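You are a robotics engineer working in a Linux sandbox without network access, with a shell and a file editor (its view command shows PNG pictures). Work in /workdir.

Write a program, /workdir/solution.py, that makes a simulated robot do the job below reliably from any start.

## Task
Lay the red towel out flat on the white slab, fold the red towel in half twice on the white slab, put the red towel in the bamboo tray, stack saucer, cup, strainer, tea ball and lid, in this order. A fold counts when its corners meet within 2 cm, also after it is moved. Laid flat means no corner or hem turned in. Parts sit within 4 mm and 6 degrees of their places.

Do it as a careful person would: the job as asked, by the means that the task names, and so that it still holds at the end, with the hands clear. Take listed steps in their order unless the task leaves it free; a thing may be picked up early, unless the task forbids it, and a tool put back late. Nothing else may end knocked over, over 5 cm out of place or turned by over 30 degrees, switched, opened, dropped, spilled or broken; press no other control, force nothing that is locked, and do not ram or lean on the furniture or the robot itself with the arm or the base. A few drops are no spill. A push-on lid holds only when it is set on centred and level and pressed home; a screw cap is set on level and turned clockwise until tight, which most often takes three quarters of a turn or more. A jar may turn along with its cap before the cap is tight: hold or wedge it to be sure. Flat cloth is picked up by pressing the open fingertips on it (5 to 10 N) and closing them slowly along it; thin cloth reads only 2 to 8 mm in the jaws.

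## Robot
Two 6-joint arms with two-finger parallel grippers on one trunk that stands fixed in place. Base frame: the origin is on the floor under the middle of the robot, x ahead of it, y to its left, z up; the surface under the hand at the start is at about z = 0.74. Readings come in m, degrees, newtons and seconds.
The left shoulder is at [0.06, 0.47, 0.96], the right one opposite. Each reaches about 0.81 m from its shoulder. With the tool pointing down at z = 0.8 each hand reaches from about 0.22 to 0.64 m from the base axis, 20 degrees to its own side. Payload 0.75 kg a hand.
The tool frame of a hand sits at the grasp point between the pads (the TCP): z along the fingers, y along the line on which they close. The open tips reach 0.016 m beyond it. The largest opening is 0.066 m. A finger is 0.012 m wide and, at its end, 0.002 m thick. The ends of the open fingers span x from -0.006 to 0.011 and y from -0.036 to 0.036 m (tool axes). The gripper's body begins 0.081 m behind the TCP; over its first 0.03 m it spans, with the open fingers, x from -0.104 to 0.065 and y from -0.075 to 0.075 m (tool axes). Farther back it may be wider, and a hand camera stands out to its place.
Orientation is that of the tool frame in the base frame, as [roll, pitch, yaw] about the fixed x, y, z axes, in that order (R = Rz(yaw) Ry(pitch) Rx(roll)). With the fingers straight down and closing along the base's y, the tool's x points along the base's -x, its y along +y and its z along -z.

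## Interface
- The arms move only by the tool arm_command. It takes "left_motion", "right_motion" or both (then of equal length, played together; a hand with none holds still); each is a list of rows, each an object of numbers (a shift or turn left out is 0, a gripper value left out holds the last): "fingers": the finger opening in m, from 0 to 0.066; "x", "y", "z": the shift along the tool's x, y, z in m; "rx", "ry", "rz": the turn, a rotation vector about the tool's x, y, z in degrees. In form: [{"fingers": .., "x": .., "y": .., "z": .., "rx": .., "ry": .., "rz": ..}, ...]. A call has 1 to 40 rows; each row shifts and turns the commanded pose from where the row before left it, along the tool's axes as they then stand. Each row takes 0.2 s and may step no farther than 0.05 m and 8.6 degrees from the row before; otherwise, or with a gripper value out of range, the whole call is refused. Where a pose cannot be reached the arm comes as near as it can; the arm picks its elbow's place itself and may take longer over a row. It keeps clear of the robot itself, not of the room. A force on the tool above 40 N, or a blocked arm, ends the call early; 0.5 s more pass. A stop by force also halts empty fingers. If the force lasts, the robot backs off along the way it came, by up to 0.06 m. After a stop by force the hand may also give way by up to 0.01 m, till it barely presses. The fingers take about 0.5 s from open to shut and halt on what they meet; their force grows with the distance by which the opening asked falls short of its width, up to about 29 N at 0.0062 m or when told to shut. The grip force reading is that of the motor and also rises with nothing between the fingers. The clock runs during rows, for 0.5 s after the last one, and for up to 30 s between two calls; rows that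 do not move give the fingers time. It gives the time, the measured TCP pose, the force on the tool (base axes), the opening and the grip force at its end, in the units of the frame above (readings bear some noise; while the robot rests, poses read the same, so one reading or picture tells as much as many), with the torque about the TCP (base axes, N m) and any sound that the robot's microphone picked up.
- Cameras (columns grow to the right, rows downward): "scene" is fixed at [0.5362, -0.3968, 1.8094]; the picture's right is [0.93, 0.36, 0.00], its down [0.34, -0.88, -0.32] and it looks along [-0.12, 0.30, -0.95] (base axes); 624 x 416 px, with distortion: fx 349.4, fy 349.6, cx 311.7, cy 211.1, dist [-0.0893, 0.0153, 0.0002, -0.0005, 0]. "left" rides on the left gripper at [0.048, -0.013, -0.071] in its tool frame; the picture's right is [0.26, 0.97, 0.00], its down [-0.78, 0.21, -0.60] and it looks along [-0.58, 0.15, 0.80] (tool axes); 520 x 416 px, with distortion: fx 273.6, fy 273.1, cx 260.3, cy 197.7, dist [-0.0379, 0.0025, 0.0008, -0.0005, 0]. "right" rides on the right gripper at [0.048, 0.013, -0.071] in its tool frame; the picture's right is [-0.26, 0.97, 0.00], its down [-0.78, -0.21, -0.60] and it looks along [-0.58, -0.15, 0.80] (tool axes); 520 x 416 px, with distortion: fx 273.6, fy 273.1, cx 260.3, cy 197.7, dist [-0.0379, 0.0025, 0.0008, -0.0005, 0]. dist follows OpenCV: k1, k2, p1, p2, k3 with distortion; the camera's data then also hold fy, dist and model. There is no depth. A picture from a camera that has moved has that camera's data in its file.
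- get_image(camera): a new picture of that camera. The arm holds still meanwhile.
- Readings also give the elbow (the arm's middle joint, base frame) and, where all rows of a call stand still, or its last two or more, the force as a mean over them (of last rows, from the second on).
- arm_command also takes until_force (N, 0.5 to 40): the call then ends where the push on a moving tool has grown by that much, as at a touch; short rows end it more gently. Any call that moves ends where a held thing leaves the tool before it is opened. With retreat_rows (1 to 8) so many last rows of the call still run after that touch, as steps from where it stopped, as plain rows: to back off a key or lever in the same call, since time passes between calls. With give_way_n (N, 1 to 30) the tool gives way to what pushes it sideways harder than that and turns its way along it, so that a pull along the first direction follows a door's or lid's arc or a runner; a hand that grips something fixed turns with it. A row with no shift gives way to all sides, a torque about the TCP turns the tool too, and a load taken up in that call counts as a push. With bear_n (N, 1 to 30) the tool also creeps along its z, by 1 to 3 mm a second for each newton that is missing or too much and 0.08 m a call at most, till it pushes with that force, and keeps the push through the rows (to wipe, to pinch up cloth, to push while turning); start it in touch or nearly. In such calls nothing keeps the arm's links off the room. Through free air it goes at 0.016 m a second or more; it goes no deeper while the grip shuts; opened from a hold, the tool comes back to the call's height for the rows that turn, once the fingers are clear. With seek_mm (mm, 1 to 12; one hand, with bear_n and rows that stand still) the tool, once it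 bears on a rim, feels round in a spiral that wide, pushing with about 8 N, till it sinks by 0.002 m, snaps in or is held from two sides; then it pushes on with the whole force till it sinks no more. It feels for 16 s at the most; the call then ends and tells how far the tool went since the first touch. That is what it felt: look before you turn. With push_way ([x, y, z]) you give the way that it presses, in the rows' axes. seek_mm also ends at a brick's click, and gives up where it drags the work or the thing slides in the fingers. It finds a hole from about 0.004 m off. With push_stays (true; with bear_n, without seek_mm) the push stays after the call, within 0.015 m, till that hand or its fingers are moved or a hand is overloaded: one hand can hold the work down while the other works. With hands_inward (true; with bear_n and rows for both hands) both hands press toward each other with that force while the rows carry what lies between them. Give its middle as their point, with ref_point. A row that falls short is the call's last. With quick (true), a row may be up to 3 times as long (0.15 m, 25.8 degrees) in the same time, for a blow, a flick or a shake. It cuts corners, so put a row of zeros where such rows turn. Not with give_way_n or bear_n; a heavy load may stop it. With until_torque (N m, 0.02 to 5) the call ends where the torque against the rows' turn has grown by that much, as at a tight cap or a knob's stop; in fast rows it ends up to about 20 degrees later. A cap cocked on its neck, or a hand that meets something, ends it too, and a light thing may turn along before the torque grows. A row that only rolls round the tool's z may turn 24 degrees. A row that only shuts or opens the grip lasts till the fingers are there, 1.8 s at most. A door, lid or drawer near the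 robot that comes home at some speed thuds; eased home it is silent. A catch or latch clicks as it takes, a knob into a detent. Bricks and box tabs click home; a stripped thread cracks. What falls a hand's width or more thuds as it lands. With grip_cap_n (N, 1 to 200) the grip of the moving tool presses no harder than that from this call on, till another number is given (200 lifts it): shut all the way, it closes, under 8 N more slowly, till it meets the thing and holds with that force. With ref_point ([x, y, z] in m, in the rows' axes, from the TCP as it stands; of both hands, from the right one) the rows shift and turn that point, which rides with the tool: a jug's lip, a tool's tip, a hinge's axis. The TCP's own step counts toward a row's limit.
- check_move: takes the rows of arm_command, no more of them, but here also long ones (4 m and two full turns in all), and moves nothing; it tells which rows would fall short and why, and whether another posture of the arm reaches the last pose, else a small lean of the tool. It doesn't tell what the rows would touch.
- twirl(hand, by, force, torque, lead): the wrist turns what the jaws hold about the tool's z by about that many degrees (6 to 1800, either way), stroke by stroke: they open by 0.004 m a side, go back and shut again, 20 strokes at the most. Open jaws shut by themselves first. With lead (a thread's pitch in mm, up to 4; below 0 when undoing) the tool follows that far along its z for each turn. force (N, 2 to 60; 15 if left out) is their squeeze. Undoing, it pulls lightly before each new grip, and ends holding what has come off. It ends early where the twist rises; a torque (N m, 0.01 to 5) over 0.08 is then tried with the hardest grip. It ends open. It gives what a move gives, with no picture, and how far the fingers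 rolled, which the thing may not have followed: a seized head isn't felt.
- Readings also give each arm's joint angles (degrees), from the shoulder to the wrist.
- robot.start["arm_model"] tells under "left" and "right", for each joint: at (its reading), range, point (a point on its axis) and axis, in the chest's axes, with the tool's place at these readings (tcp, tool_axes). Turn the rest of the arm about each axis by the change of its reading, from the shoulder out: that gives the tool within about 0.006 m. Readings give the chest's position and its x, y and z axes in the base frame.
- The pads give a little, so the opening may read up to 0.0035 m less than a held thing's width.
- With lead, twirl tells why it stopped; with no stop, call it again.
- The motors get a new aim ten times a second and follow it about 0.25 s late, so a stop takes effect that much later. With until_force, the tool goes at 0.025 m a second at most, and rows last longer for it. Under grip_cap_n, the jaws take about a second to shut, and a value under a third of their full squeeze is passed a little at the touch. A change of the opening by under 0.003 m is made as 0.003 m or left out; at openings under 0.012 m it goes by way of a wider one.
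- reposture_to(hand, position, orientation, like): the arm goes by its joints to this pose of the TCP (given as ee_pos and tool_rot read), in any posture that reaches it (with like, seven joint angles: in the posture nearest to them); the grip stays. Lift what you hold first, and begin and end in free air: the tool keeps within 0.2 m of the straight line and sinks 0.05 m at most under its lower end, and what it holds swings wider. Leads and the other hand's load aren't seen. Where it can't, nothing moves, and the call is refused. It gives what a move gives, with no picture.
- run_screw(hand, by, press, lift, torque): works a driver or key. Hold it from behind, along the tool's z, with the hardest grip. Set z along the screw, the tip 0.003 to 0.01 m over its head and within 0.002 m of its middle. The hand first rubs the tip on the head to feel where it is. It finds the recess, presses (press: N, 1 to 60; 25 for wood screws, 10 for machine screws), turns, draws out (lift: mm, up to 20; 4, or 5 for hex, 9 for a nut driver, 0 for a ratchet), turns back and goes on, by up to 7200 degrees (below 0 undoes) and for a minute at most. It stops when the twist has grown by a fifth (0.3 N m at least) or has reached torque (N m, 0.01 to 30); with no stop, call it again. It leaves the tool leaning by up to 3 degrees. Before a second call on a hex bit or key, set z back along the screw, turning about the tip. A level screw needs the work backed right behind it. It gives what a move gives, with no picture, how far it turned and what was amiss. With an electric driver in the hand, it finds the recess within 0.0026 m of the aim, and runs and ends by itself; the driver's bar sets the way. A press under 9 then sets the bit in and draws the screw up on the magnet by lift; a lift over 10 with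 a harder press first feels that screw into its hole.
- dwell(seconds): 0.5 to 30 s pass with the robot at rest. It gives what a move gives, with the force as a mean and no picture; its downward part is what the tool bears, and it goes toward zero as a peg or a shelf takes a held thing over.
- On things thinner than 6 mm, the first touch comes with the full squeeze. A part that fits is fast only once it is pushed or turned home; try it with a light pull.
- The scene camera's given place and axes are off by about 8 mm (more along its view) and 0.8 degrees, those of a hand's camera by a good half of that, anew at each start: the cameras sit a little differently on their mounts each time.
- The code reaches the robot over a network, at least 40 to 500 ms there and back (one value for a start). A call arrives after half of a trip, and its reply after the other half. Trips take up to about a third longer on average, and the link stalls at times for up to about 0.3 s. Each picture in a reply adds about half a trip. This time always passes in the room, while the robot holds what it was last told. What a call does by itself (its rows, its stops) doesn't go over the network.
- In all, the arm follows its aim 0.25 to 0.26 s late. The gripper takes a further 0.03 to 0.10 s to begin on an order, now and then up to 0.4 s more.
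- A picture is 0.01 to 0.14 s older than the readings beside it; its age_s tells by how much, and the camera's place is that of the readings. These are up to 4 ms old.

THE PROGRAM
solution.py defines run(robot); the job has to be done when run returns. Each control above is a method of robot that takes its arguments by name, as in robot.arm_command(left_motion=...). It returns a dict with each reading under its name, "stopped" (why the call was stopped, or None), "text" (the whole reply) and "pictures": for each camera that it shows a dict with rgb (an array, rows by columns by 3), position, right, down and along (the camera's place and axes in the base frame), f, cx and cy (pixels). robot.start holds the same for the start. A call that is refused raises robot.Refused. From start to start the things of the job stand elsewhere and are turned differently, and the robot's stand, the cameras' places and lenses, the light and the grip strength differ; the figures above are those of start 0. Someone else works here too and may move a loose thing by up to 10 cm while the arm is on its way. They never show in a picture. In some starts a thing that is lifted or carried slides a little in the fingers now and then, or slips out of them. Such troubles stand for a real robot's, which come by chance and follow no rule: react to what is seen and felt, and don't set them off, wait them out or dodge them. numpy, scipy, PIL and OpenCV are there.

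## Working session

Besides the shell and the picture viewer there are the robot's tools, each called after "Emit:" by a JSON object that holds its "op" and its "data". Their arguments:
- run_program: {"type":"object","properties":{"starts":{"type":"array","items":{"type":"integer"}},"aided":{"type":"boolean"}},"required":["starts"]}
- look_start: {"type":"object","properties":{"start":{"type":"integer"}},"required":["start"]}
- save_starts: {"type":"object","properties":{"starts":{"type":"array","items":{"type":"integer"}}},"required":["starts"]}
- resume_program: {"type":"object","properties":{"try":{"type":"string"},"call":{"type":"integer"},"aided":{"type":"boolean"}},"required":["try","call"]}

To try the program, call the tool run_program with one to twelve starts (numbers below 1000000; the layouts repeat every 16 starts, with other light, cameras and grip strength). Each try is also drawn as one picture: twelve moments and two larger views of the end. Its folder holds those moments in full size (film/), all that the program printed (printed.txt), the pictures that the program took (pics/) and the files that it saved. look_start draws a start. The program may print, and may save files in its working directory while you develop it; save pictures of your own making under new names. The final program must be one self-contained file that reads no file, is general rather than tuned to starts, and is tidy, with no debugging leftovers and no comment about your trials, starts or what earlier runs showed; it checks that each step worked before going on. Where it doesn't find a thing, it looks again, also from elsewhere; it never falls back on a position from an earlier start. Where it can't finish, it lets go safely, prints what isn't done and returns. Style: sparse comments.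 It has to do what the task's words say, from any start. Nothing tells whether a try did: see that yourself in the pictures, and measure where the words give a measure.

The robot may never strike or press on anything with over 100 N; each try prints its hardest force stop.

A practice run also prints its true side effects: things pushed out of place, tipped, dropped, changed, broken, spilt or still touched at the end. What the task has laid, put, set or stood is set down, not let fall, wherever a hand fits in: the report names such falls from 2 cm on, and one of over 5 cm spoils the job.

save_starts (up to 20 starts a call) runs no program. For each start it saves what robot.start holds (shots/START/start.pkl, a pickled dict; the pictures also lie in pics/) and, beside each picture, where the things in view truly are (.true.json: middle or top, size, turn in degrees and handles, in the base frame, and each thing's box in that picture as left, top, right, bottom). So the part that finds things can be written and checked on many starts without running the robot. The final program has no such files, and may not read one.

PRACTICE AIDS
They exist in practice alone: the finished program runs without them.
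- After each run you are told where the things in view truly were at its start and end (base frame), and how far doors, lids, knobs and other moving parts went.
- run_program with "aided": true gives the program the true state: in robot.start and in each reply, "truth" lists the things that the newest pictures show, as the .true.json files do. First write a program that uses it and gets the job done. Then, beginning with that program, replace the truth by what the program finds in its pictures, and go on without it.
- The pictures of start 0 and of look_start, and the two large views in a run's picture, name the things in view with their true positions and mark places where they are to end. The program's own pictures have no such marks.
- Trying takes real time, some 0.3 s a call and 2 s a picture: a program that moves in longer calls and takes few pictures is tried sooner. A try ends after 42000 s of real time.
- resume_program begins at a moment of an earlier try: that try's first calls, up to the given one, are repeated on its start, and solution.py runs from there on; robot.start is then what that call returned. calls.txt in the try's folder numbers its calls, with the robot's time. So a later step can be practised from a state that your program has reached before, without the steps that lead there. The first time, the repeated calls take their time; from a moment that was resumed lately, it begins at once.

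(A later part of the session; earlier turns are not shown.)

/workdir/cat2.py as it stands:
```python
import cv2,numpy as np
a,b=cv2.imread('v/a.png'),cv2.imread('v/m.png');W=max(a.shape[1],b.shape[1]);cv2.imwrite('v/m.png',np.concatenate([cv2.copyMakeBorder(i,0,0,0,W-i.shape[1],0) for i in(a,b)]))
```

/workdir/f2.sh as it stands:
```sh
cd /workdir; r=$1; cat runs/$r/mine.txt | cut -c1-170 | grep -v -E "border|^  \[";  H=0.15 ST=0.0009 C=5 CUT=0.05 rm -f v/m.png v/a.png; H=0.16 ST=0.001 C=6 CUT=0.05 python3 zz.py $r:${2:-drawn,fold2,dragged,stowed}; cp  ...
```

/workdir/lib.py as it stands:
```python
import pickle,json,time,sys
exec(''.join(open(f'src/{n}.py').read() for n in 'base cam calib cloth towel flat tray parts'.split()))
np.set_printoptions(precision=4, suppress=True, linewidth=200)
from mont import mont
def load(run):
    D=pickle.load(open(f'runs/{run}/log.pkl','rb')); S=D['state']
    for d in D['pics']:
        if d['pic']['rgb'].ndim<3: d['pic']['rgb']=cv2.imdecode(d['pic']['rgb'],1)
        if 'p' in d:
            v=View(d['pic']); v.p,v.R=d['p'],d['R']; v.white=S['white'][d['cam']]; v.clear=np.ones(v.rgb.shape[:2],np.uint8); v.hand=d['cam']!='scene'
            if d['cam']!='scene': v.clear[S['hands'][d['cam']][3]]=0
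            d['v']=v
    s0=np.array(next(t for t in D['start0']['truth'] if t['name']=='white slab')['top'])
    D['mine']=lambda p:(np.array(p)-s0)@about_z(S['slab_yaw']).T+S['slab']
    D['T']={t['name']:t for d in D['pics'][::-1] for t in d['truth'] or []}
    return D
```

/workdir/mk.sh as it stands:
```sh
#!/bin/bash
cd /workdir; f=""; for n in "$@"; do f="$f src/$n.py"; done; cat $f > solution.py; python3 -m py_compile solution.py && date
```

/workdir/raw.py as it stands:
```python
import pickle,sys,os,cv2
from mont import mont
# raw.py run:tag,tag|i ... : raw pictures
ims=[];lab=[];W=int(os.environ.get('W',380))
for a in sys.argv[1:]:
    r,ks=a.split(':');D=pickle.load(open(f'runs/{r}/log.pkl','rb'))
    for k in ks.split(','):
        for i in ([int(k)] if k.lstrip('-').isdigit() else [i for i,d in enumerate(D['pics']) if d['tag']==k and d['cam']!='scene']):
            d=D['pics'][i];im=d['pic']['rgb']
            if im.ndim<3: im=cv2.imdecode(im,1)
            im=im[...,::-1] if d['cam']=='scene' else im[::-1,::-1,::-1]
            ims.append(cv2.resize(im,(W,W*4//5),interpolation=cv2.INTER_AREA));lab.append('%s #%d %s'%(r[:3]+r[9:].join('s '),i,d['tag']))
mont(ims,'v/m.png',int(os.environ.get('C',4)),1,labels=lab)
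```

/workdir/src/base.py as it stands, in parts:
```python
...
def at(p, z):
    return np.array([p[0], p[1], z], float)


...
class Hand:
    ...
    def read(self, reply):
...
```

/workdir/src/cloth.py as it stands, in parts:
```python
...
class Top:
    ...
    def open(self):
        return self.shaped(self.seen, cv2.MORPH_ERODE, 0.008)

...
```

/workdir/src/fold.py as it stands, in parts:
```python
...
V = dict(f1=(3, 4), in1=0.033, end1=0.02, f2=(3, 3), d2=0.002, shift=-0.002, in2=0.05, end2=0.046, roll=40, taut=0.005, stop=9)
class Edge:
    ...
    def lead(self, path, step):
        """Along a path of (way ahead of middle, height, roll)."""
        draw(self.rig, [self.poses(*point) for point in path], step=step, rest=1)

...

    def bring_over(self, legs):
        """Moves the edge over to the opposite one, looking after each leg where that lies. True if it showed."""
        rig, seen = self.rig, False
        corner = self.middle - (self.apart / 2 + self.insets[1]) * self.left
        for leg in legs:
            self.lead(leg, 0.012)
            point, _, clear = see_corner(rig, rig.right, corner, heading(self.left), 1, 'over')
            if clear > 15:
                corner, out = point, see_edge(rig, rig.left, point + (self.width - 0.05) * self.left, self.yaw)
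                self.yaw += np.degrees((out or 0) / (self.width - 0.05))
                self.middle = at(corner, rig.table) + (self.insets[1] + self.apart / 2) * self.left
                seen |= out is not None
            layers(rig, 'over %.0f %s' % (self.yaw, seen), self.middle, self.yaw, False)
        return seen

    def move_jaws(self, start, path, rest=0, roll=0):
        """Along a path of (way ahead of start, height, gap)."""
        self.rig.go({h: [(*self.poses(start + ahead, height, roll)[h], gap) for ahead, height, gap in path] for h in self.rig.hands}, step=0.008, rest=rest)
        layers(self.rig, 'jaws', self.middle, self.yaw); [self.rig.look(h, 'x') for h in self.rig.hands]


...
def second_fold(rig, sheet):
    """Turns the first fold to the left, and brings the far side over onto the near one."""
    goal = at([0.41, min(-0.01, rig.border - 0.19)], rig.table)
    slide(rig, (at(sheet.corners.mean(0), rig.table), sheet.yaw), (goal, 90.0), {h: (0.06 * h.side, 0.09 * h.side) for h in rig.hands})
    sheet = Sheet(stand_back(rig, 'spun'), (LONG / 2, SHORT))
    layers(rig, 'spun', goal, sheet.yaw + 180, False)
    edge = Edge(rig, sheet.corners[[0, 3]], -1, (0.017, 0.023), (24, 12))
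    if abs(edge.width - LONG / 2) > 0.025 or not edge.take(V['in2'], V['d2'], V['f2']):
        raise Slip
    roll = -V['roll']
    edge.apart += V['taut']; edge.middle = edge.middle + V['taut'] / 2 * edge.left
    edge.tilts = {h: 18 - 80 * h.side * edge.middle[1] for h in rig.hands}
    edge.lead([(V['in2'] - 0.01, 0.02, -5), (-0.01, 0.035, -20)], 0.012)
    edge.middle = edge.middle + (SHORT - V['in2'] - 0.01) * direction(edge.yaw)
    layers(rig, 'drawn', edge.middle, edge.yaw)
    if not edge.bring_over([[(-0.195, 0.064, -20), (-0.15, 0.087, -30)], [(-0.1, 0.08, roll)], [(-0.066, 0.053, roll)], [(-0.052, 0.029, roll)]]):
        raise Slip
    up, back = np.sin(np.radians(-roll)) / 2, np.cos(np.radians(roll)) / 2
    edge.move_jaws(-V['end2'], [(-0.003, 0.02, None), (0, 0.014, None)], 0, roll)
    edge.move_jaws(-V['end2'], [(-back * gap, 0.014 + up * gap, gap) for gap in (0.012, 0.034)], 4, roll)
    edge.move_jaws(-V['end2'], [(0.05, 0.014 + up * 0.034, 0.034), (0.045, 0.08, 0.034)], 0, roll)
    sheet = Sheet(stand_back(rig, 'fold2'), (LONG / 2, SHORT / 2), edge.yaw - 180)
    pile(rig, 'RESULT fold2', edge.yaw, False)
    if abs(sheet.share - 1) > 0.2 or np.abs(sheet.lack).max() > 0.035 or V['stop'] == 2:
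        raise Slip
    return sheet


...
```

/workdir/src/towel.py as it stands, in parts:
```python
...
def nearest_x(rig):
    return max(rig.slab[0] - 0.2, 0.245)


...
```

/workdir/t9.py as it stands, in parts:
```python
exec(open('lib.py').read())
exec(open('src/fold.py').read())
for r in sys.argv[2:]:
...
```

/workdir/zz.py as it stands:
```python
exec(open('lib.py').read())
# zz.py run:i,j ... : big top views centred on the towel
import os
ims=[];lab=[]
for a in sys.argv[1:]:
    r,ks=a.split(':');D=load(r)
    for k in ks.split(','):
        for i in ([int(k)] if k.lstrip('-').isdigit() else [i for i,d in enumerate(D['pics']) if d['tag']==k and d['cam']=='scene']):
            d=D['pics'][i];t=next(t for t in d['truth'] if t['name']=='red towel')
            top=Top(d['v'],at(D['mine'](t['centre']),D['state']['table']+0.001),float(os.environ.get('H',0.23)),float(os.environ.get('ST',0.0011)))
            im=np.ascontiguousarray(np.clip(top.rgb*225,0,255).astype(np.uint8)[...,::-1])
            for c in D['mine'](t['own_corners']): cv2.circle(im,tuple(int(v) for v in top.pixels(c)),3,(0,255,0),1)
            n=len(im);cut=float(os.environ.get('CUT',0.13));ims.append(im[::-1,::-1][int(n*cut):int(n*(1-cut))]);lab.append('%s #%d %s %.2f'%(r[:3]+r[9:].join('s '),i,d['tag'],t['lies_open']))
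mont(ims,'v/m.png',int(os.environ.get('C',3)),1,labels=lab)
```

View /workdir/v/m.png

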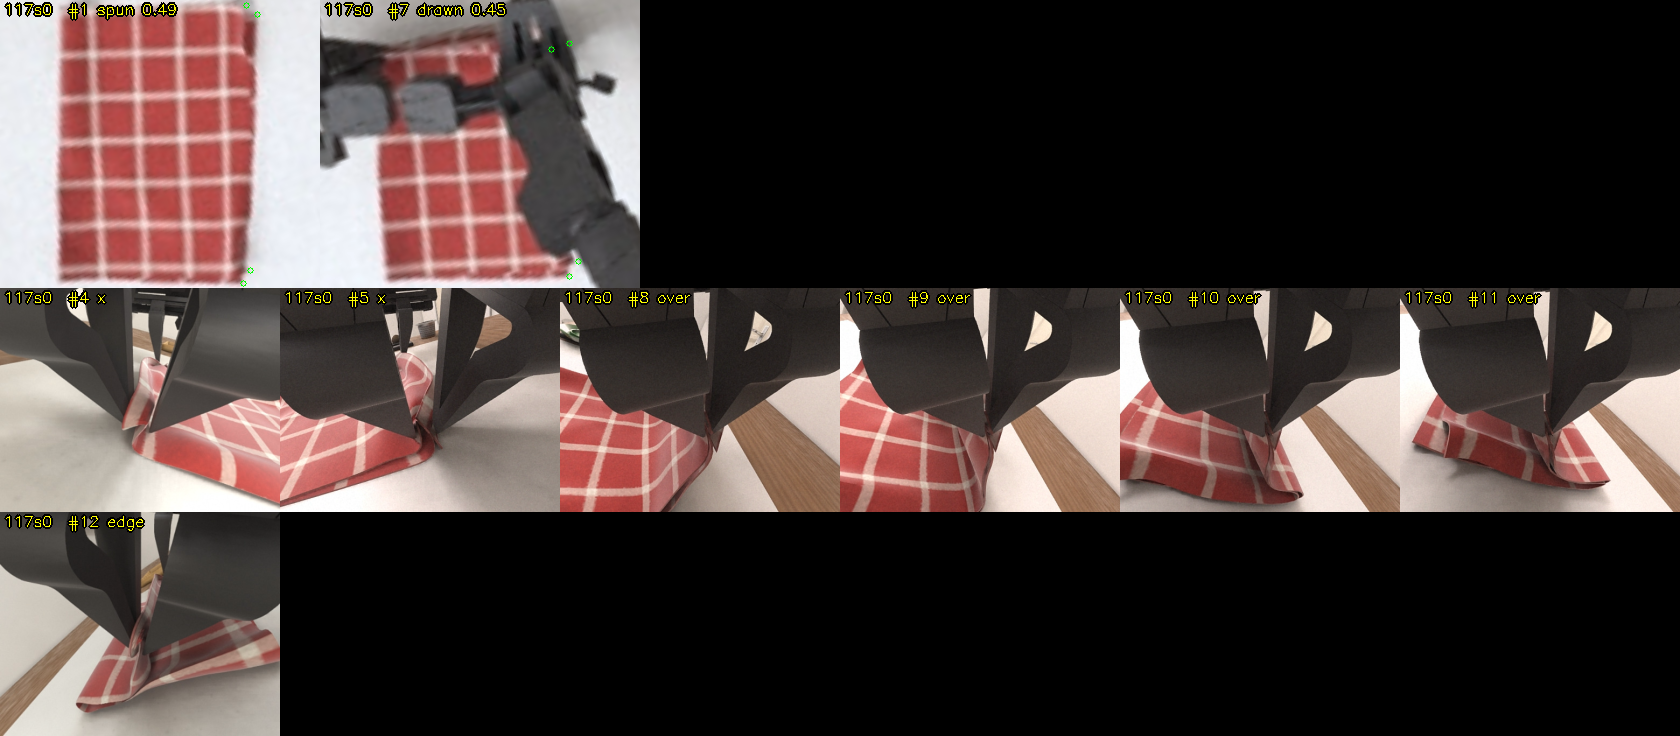

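```bash
cd /workdir; python3 - <<'E'
s=open('src/fold.py').read()
a=s.index('    def bring_over'); b=s.index('    def move_jaws')
s=s[:a]+s[b:]
a=s.index('    if not edge.bring_over'); b=s.index('    up, back =')
s=s[:a]+"    edge.lead([(-0.195, 0.064, -20), (-0.15, 0.087, -30), (-0.1, 0.08, roll), (-0.066, 0.053, roll), (-0.052, 0.029, roll)], 0.012)\n"+s[b:]
s=s.replace("    roll = -V['roll']\n","    roll, edge.yaw = -V['roll'], (edge.yaw + sheet.yaw + 180) / 2\n")
s=s.replace("{h: 18 - 80","{h: 20 - 80").replace("goal = at([0.41,","goal = at([nearest_x(rig) * 0.3 + 0.32,").replace("(24, 12))","(24, 16))")
open('src/fold.py','w').write(s)
E
printf 'dict(stop=2)\ndict(stop=2,in2=0.04,end2=0.034)\n' > variant.txt; ./mk.sh base cam calib cloth dev towel flat tray fold e49
```

```text
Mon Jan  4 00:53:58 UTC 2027
```

Emit:
{"op": "resume_program", "data": {"try": "117_start0", "call": 148, "aided": true}}

```text
start 0: the program ran to its end; ended at 298 s after 37 calls; force stops 0; side effects: towel tray was pushed out of place; picture: runs/118_start0/film.png
truly, at the start (base frame, m): red towel middle [0.526, 0.111, 0.76], its own corners [[0.582, 0.207, 0.742], [0.473, 0.121, 0.741], [0.503, -0.007, 0.741], [0.597, 0.148, 0.744]], 25% lying open; white slab top [0.448, -0.02, 0.74], turned -90.0 degrees; towel tray top [0.464, -0.36, 0.746], turned -104.0 degrees; green saucer middle [0.318, 0.258, 0.757], turned -25.0 degrees; green tea cup middle [0.421, 0.372, 0.783], turned -90.0 degrees; tea strainer middle [0.634, 0.316, 0.761], turned 72.0 degrees; pressed tea ball middle [0.535, 0.277, 0.762], turned -91.0 degrees; green cup lid middle [0.309, 0.372, 0.766], turned 86.0 degrees; tea board middle [0.423, 0.325, 0.747], turned -90.0 degrees
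truly, at the end (base frame, m): red towel middle [0.394, -0.005, 0.745], its own corners [[0.331, -0.107, 0.744], [0.317, -0.092, 0.743], [0.357, -0.091, 0.766], [0.329, -0.082, 0.745]], 27% lying open; white slab top [0.448, -0.02, 0.74], turned -90.0 degrees; towel tray top [0.425, -0.448, 0.746], turned -90.0 degrees; green saucer middle [0.318, 0.258, 0.757], turned -25.0 degrees; green tea cup middle [0.421, 0.372, 0.783], turned -90.0 degrees; tea strainer middle [0.634, 0.316, 0.761], turned 72.0 degrees; pressed tea ball middle [0.535, 0.277, 0.762], turned -91.0 degrees; green cup lid middle [0.309, 0.372, 0.766], turned 86.0 degrees; bamboo tray middle [0.425, -0.448, 0.751], turned -90.0 degrees; tea board middle [0.423, 0.325, 0.747], turned -90.0 degrees
RESULT fold2 t=298 pairs 21 36 cross 25 46 all 46 [[2, 14, 4], [17, 0, 3], [-23, -3, 26], [5, -11, 5]]
RESULT slip ['line 1475, in second_fold']
```

```bash
cd /workdir; W=280 bash f2.sh 118_start0 spun,drawn,fold2 x
```

```text
VARIANT dict(stop=2)
   sheet 1.036 yaw 8 [ 97.  97. 129. 112.] [18.  2. 10. -9.] [ 5.  8.  9. 12.]
   sheet 1.037 yaw -3 [107. 102. 109. 135.] [-6. 21.  5.  7.] [10.  5. 10. 10.]
spun t=262 pairs 14 18 cross 265 268 all 277 [[115, 87, 9], [126, 80, 4], [-142, 90, 1], [-150, 81, 14]]
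    corner left [550.  84.] yaw 177 legs 52
    corner right [ 545. -108.] yaw 179 legs 44
   pleat left 24 0.0133 [-5.1 -0.1  2.9] [-6.4  4.   7.4]
   pleat right 16 0.0137 [-4.   2.9  3.2] [ 3.3  0.5 11.7]
taken t=276 pairs 18 26 cross 218 227 all 233 [[254, 95, 8], [270, 86, 4], [42, 93, 1], [37, 87, 26]] hands [44, -72, 3] [43, 71, 3] 0.005 0.003
drawn t=278 pairs 18 26 cross 214 234 all 234 [[1, 103, 8], [16, 94, 4], [-217, 93, 28], [-208, 89, 52]] hands [-214, -75, 31] [-215, 72, 30] 0.0048 0.0029
!! hands 8 mm apart 278.5
jaws t=285 pairs 20 29 cross 42 62 all 62 [[-3, 107, 8], [13, 94, 4], [-48, 97, 14], [-30, 90, 35]] hands [-44, -76, 15] [-45, 76, 16] 0.0046 0.0029
jaws t=288 pairs 20 41 cross 45 76 all 76 [[-3, 110, 5], [11, 95, 3], [-50, 72, 42], [-10, 77, 36]] hands [-62, -86, 23] [-62, 85, 20] 0.0338 0.0339
jaws t=292 pairs 21 36 cross 25 46 all 46 [[-3, 110, 4], [12, 95, 3], [-28, 93, 26], [0, 85, 5]] hands [-2, -77, 82] [-1, 78, 79] 0.0338 0.0339
   sheet 1.185 yaw 0 [107.  98. 142. 118.] [-13.  -1.   3.   1.] [12. 12.  7.  4.]
RESULT fold2 t=298 pairs 21 36 cross 25 46 all 46 [[2, 14, 4], [17, 0, 3], [-23, -3, 26], [5, -11, 5]]
      at [338. -93.] top 0.769 gap 0.0658
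RESULT slip ['line 1475, in second_fold']
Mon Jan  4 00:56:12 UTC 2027
```

View /workdir/v/m.png

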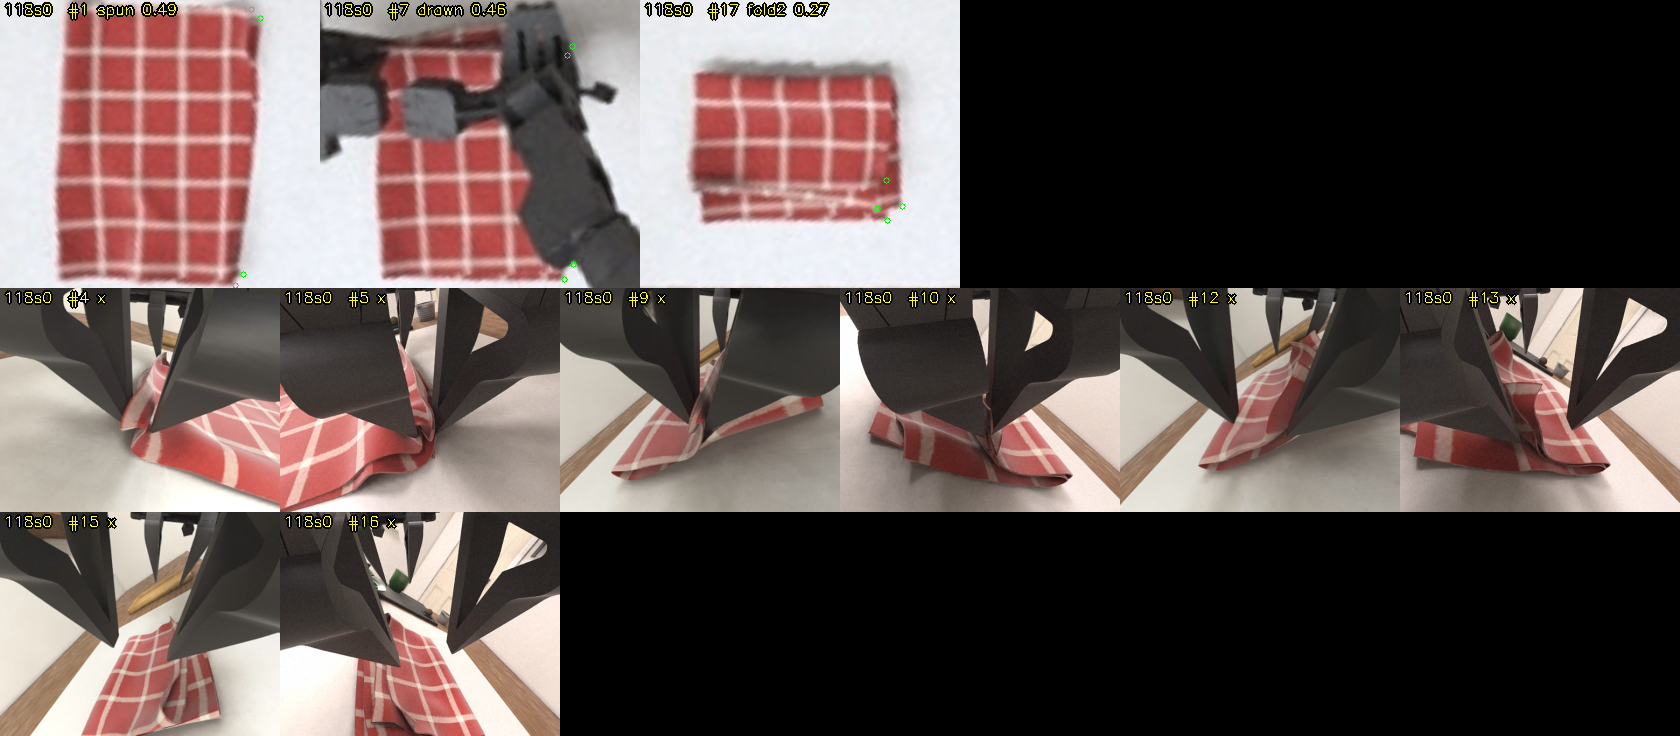

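```bash
cd /workdir; cut -c1-200 runs/113_start0/mine.txt | head -26; python3 - <<'E'
s=open('src/fold.py').read()
s=s.replace("(0.045, 0.08, 0.034)], 0, roll)\n","(0.04, 0.06, 0.034)], 0, roll)\n    edge.move_jaws(0, [(-0.052, 0.045, 0), (-0.05, 0.032, 0), (-0.03, 0.016, 0), (-0.012, 0.003, 0)], 2, roll)\n    edge.move_jaws(0, [(-0.014, 0.07, 0)], 0, roll)\n")
s=s.replace("step=0.008, rest=rest)","step=0.008, rest=rest, free=False)")
open('src/fold.py','w').write(s)
E
printf 'dict(stop=2)\ndict(stop=2,in2=0.04,end2=0.034)\n' > variant.txt; ./mk.sh base cam calib cloth dev towel flat tray fold e49
```

```text
VARIANT dict()
  [laid t=178] [[551, 155, 5], [536, -236, 1], [270, -236, 2], [287, 141, 20]] open 0.96 top 0.76
   border 0.236
   sheet 0.999 yaw -2 [ 99. 104.  99. 110.] [8. 8. 7. 1.] [3. 6. 8. 5.]
  [slid t=191] [[553, 123, 5], [533, -264, 1], [264, -265, 2], [286, 120, 21]] open 0.96 top 0.761
   border 0.236
   sheet 1.020 yaw -3 [ 98. 101. 107. 109.] [ 2. -0.  6.  4.] [ 5.  5. 10.  4.]
    corner left [552. 122.] yaw -93 legs 39
    corner right [284. 124.] yaw -89 legs 37
   pleat left 9.0 0.0118 [-1.1 -1.2  1.2] [10.9 -9.2 -0.6]
   pleat right 20 0.0115 [-3.3 -0.9  4.4] [ -2.1 -10.3  10.8]
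taken t=207 pairs 357 354 cross 264 267 all 453 [[28, 131, 2], [384, 113, 1], [381, -154, 2], [28, -132, 19]] hands [29, 112, 2] [25, -111, 5] 0.0029 0.0021
hang t=220 pairs 357 392 cross 266 255 all 464 [[-57, 125, 397], [-43, 132, 40], [-30, -123, 24], [-57, -141, 415]] hands [-59, 109, 400] [-59, -116, 405] 0.0029 0.0016
land t=226 pairs 246 271 cross 257 268 all 375 [[177, 124, 196], [24, 148, 4], [-8, -118, 1], [173, -133, 203]]
   landed [0.0158 0.0218 0.    ] 6.0 61.91779183062151
    over left [308.  92.] yaw 6 legs 47
    over right [ 340. -156.] yaw 10 legs 13
over 6 t=230 pairs 87 98 cross 263 268 all 287 [[70, 129, 60], [4, 135, 4], [9, -133, 1], [77, -134, 72]]
    over left [308.  85.] yaw 6 legs 15
    over right [ 343. -176.] yaw 10 legs 41
over 6 t=232 pairs 55 61 cross 266 268 all 279 [[44, 129, 38], [2, 135, 4], [9, -133, 1], [48, -136, 48]]
    over left [310.  65.] yaw 6 legs 11
    over right [ 340. -177.] yaw 8 legs 25
over 8 t=234 pairs 24 38 cross 266 268 all 275 [[20, 129, 17], [2, 136, 4], [-3, -131, 1], [20, -136, 30]]
jaws t=235 pairs 22 33 cross 261 270 all 272 [[19, 126, 13], [2, 136, 4], [-1, -133, 1], [22, -134, 25]] hands [19, 109, 12] [19, -111, 11] 0.0029 0.0016
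jaws t=237 pairs 16 19 cross 265 269 all 277 [[-6, 124, 10], [2, 136, 4], [-2, -132, 1], [7, -141, 15]] hands [6, 112, 7] [4, -111, 8] 0.0316 0.0316
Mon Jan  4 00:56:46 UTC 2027
```

Emit:
{"op": "resume_program", "data": {"try": "118_start0", "call": 148, "aided": true}}

```text
start 0: the program ran to its end; ended at 306 s after 45 calls; force stops 0; side effects: towel tray was pushed out of place; picture: runs/119_start0/film.png
truly, at the start (base frame, m): red towel middle [0.526, 0.111, 0.76], its own corners [[0.582, 0.207, 0.742], [0.473, 0.121, 0.741], [0.503, -0.007, 0.741], [0.597, 0.148, 0.744]], 25% lying open; white slab top [0.448, -0.02, 0.74], turned -90.0 degrees; towel tray top [0.464, -0.36, 0.746], turned -104.0 degrees; green saucer middle [0.318, 0.258, 0.757], turned -25.0 degrees; green tea cup middle [0.421, 0.372, 0.783], turned -90.0 degrees; tea strainer middle [0.634, 0.316, 0.761], turned 72.0 degrees; pressed tea ball middle [0.535, 0.277, 0.762], turned -91.0 degrees; green cup lid middle [0.309, 0.372, 0.766], turned 86.0 degrees; tea board middle [0.423, 0.325, 0.747], turned -90.0 degrees
truly, at the end (base frame, m): red towel middle [0.383, -0.011, 0.745], its own corners [[0.323, -0.115, 0.744], [0.311, -0.099, 0.743], [0.33, -0.1, 0.753], [0.347, -0.091, 0.746]], 28% lying open; white slab top [0.448, -0.02, 0.74], turned -90.0 degrees; towel tray top [0.425, -0.448, 0.746], turned -90.0 degrees; green saucer middle [0.318, 0.258, 0.757], turned -25.0 degrees; green tea cup middle [0.421, 0.372, 0.783], turned -90.0 degrees; tea strainer middle [0.634, 0.316, 0.761], turned 72.0 degrees; pressed tea ball middle [0.535, 0.277, 0.762], turned -91.0 degrees; green cup lid middle [0.309, 0.372, 0.766], turned 86.0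 degrees; bamboo tray middle [0.425, -0.448, 0.751], turned -90.0 degrees; tea board middle [0.423, 0.325, 0.747], turned -90.0 degrees
RESULT fold2 t=306 pairs 20 20 cross 34 21 all 37 [[4, 14, 4], [17, -2, 3], [-2, -1, 13], [-19, -11, 6]]
RESULT slip ['line 1477, in second_fold']
```

Emit:
{"op": "resume_program", "data": {"try": "118_start0", "call": 148, "aided": true}}

```text
start 0: the program ran to its end; ended at 304 s after 44 calls; force stops 0; side effects: towel tray was pushed out of place; picture: runs/120_start0/film.png
truly, at the start (base frame, m): red towel middle [0.526, 0.111, 0.76], its own corners [[0.582, 0.207, 0.742], [0.473, 0.121, 0.741], [0.503, -0.007, 0.741], [0.597, 0.148, 0.744]], 25% lying open; white slab top [0.448, -0.02, 0.74], turned -90.0 degrees; towel tray top [0.464, -0.36, 0.746], turned -104.0 degrees; green saucer middle [0.318, 0.258, 0.757], turned -25.0 degrees; green tea cup middle [0.421, 0.372, 0.783], turned -90.0 degrees; tea strainer middle [0.634, 0.316, 0.761], turned 72.0 degrees; pressed tea ball middle [0.535, 0.277, 0.762], turned -91.0 degrees; green cup lid middle [0.309, 0.372, 0.766], turned 86.0 degrees; tea board middle [0.423, 0.325, 0.747], turned -90.0 degrees
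truly, at the end (base frame, m): red towel middle [0.374, -0.009, 0.744], its own corners [[0.311, -0.108, 0.743], [0.303, -0.094, 0.742], [0.323, -0.103, 0.751], [0.304, -0.092, 0.744]], 27% lying open; white slab top [0.448, -0.02, 0.74], turned -90.0 degrees; towel tray top [0.425, -0.448, 0.746], turned -90.0 degrees; green saucer middle [0.318, 0.258, 0.757], turned -25.0 degrees; green tea cup middle [0.421, 0.372, 0.783], turned -90.0 degrees; tea strainer middle [0.634, 0.316, 0.761], turned 72.0 degrees; pressed tea ball middle [0.535, 0.277, 0.762], turned -91.0 degrees; green cup lid middle [0.309, 0.372, 0.766], turned 86.0 degrees; bamboo tray middle [0.425, -0.448, 0.751], turned -90.0 degrees; tea board middle [0.423, 0.325, 0.747], turned -90.0 degrees
RESULT fold2 t=303 pairs 16 23 cross 17 24 all 24 [[-1, 9, 3], [7, -5, 2], [-13, 3, 11], [6, -7, 4]]
RESULT slip ['line 1477, in second_fold']
```

```bash
cd /workdir; for r in 119 120; do grep -E "VAR|pleat|taken|drawn|jaws|sheet" runs/${r}_start0/mine.txt | cut -c1-190; done; H=0.16 ST=0.001 C=6 CUT=0.05 python3 zz.py 119_start0:fold2 120_start0:fold2; cp v/m.png v/a.png; W=270 C=6 python3 raw.py 119_start0:x 120_start0:x; python3 cat2.py
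```

```text
VARIANT dict(stop=2)
   sheet 1.036 yaw 8 [ 97.  97. 129. 112.] [18.  2.  9. -9.] [ 6.  7. 10. 12.]
   sheet 1.039 yaw -2 [109. 102. 109. 134.] [-7. 20.  6.  6.] [11.  3.  9. 11.]
   pleat left 25.0 0.0117 [-5.3  0.6  3.2] [-5.7  3.4  9.7]
   pleat right 16 0.0133 [-3.2  0.4  2.5] [-7.9 -5.9  8.6]
taken t=276 pairs 14 21 cross 219 233 all 233 [[261, 92, 7], [273, 86, 4], [41, 98, 2], [42, 85, 19]] hands [43, -76, 4] [44, 74, 3] 0.0046 0.0048
drawn t=279 pairs 17 21 cross 210 231 all 231 [[-4, 104, 8], [12, 97, 4], [-217, 98, 30], [-209, 86, 45]] hands [-215, -78, 30] [-214, 75, 30] 0.0043 0.0046
jaws t=286 pairs 19 21 cross 43 61 all 61 [[-4, 108, 8], [11, 97, 4], [-49, 101, 16], [-37, 88, 27]] hands [-45, -77, 16] [-46, 77, 15] 0.0042 0.0046
jaws t=288 pairs 19 23 cross 60 84 all 84 [[-1, 112, 4], [12, 97, 3], [-67, 90, 32], [-45, 83, 33]] hands [-59, -83, 23] [-60, 81, 22] 0.034 0.0343
jaws t=292 pairs 20 19 cross 34 29 all 39 [[-2, 111, 5], [12, 97, 4], [-13, 97, 19], [-26, 88, 9]] hands [-9, -81, 60] [-7, 81, 58] 0.034 0.0343
jaws t=297 pairs 20 19 cross 33 22 all 36 [[4, 112, 5], [17, 97, 1], [-3, 96, 11], [-18, 87, 3]] hands [-17, -81, 5] [-22, 81, 7] 0.0 0.0
jaws t=301 pairs 20 20 cross 34 21 all 37 [[6, 113, 4], [19, 97, 3], [0, 98, 13], [-17, 88, 6]] hands [-15, -82, 68] [-16, 81, 67] 0.0 0.0
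   sheet 1.148 yaw 2 [108. 105. 138. 115.] [-7.  2.  7. -4.] [11. 10.  7.  6.]
VARIANT dict(stop=2,in2=0.04,end2=0.034)
   sheet 1.036 yaw 8 [ 97.  97. 129. 111.] [17.  2.  9. -8.] [ 5.  7. 10. 11.]
   sheet 1.040 yaw -2 [110.  98. 109. 139.] [-4. 20.  3.  5.] [ 9.  3. 10. 12.]
   pleat left 24 0.013 [-3.6  1.   3.2] [-0.1  1.7 13.4]
   pleat right 16 0.0118 [-4.9 -1.3  2. ] [-8.8 -4.8  8.9]
taken t=275 pairs 14 22 cross 230 239 all 243 [[261, 91, 7], [273, 85, 4], [34, 99, 1], [31, 87, 19]] hands [33, -72, 6] [33, 75, 3] 0.0058 0.0034
drawn t=277 pairs 15 29 cross 219 233 all 233 [[-5, 99, 8], [8, 94, 4], [-225, 95, 15], [-221, 87, 43]] hands [-226, -75, 31] [-226, 78, 28] 0.0056 0.0034
jaws t=284 pairs 16 26 cross 34 55 all 55 [[-2, 105, 8], [8, 94, 4], [-46, 96, 14], [-24, 87, 25]] hands [-34, -78, 14] [-34, 77, 14] 0.0056 0.0036
jaws t=286 pairs 15 28 cross 50 62 all 62 [[1, 107, 4], [9, 95, 3], [-44, 96, 35], [-19, 84, 43]] hands [-50, -83, 22] [-49, 82, 23] 0.0345 0.0334
jaws t=290 pairs 15 30 cross 17 36 all 36 [[1, 107, 4], [9, 95, 2], [-21, 102, 21], [5, 92, 10]] hands [5, -81, 59] [5, 80, 59] 0.0345 0.0334
jaws t=295 pairs 15 25 cross 18 23 all 25 [[6, 107, 4], [13, 94, 1], [-8, 101, 5], [14, 91, 4]] hands [-19, -80, 5] [-21, 80, 7] 0.0 0.0
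jaws t=298 pairs 16 23 cross 17 24 all 24 [[7, 108, 3], [15, 94, 2], [-5, 102, 11], [14, 92, 4]] hands [-18, -82, 69] [-15, 82, 68] 0.0 0.0
   sheet 1.089 yaw 0 [106. 103. 125. 114.] [-1.  1.  8.  1.] [4. 7. 7. 6.]
```

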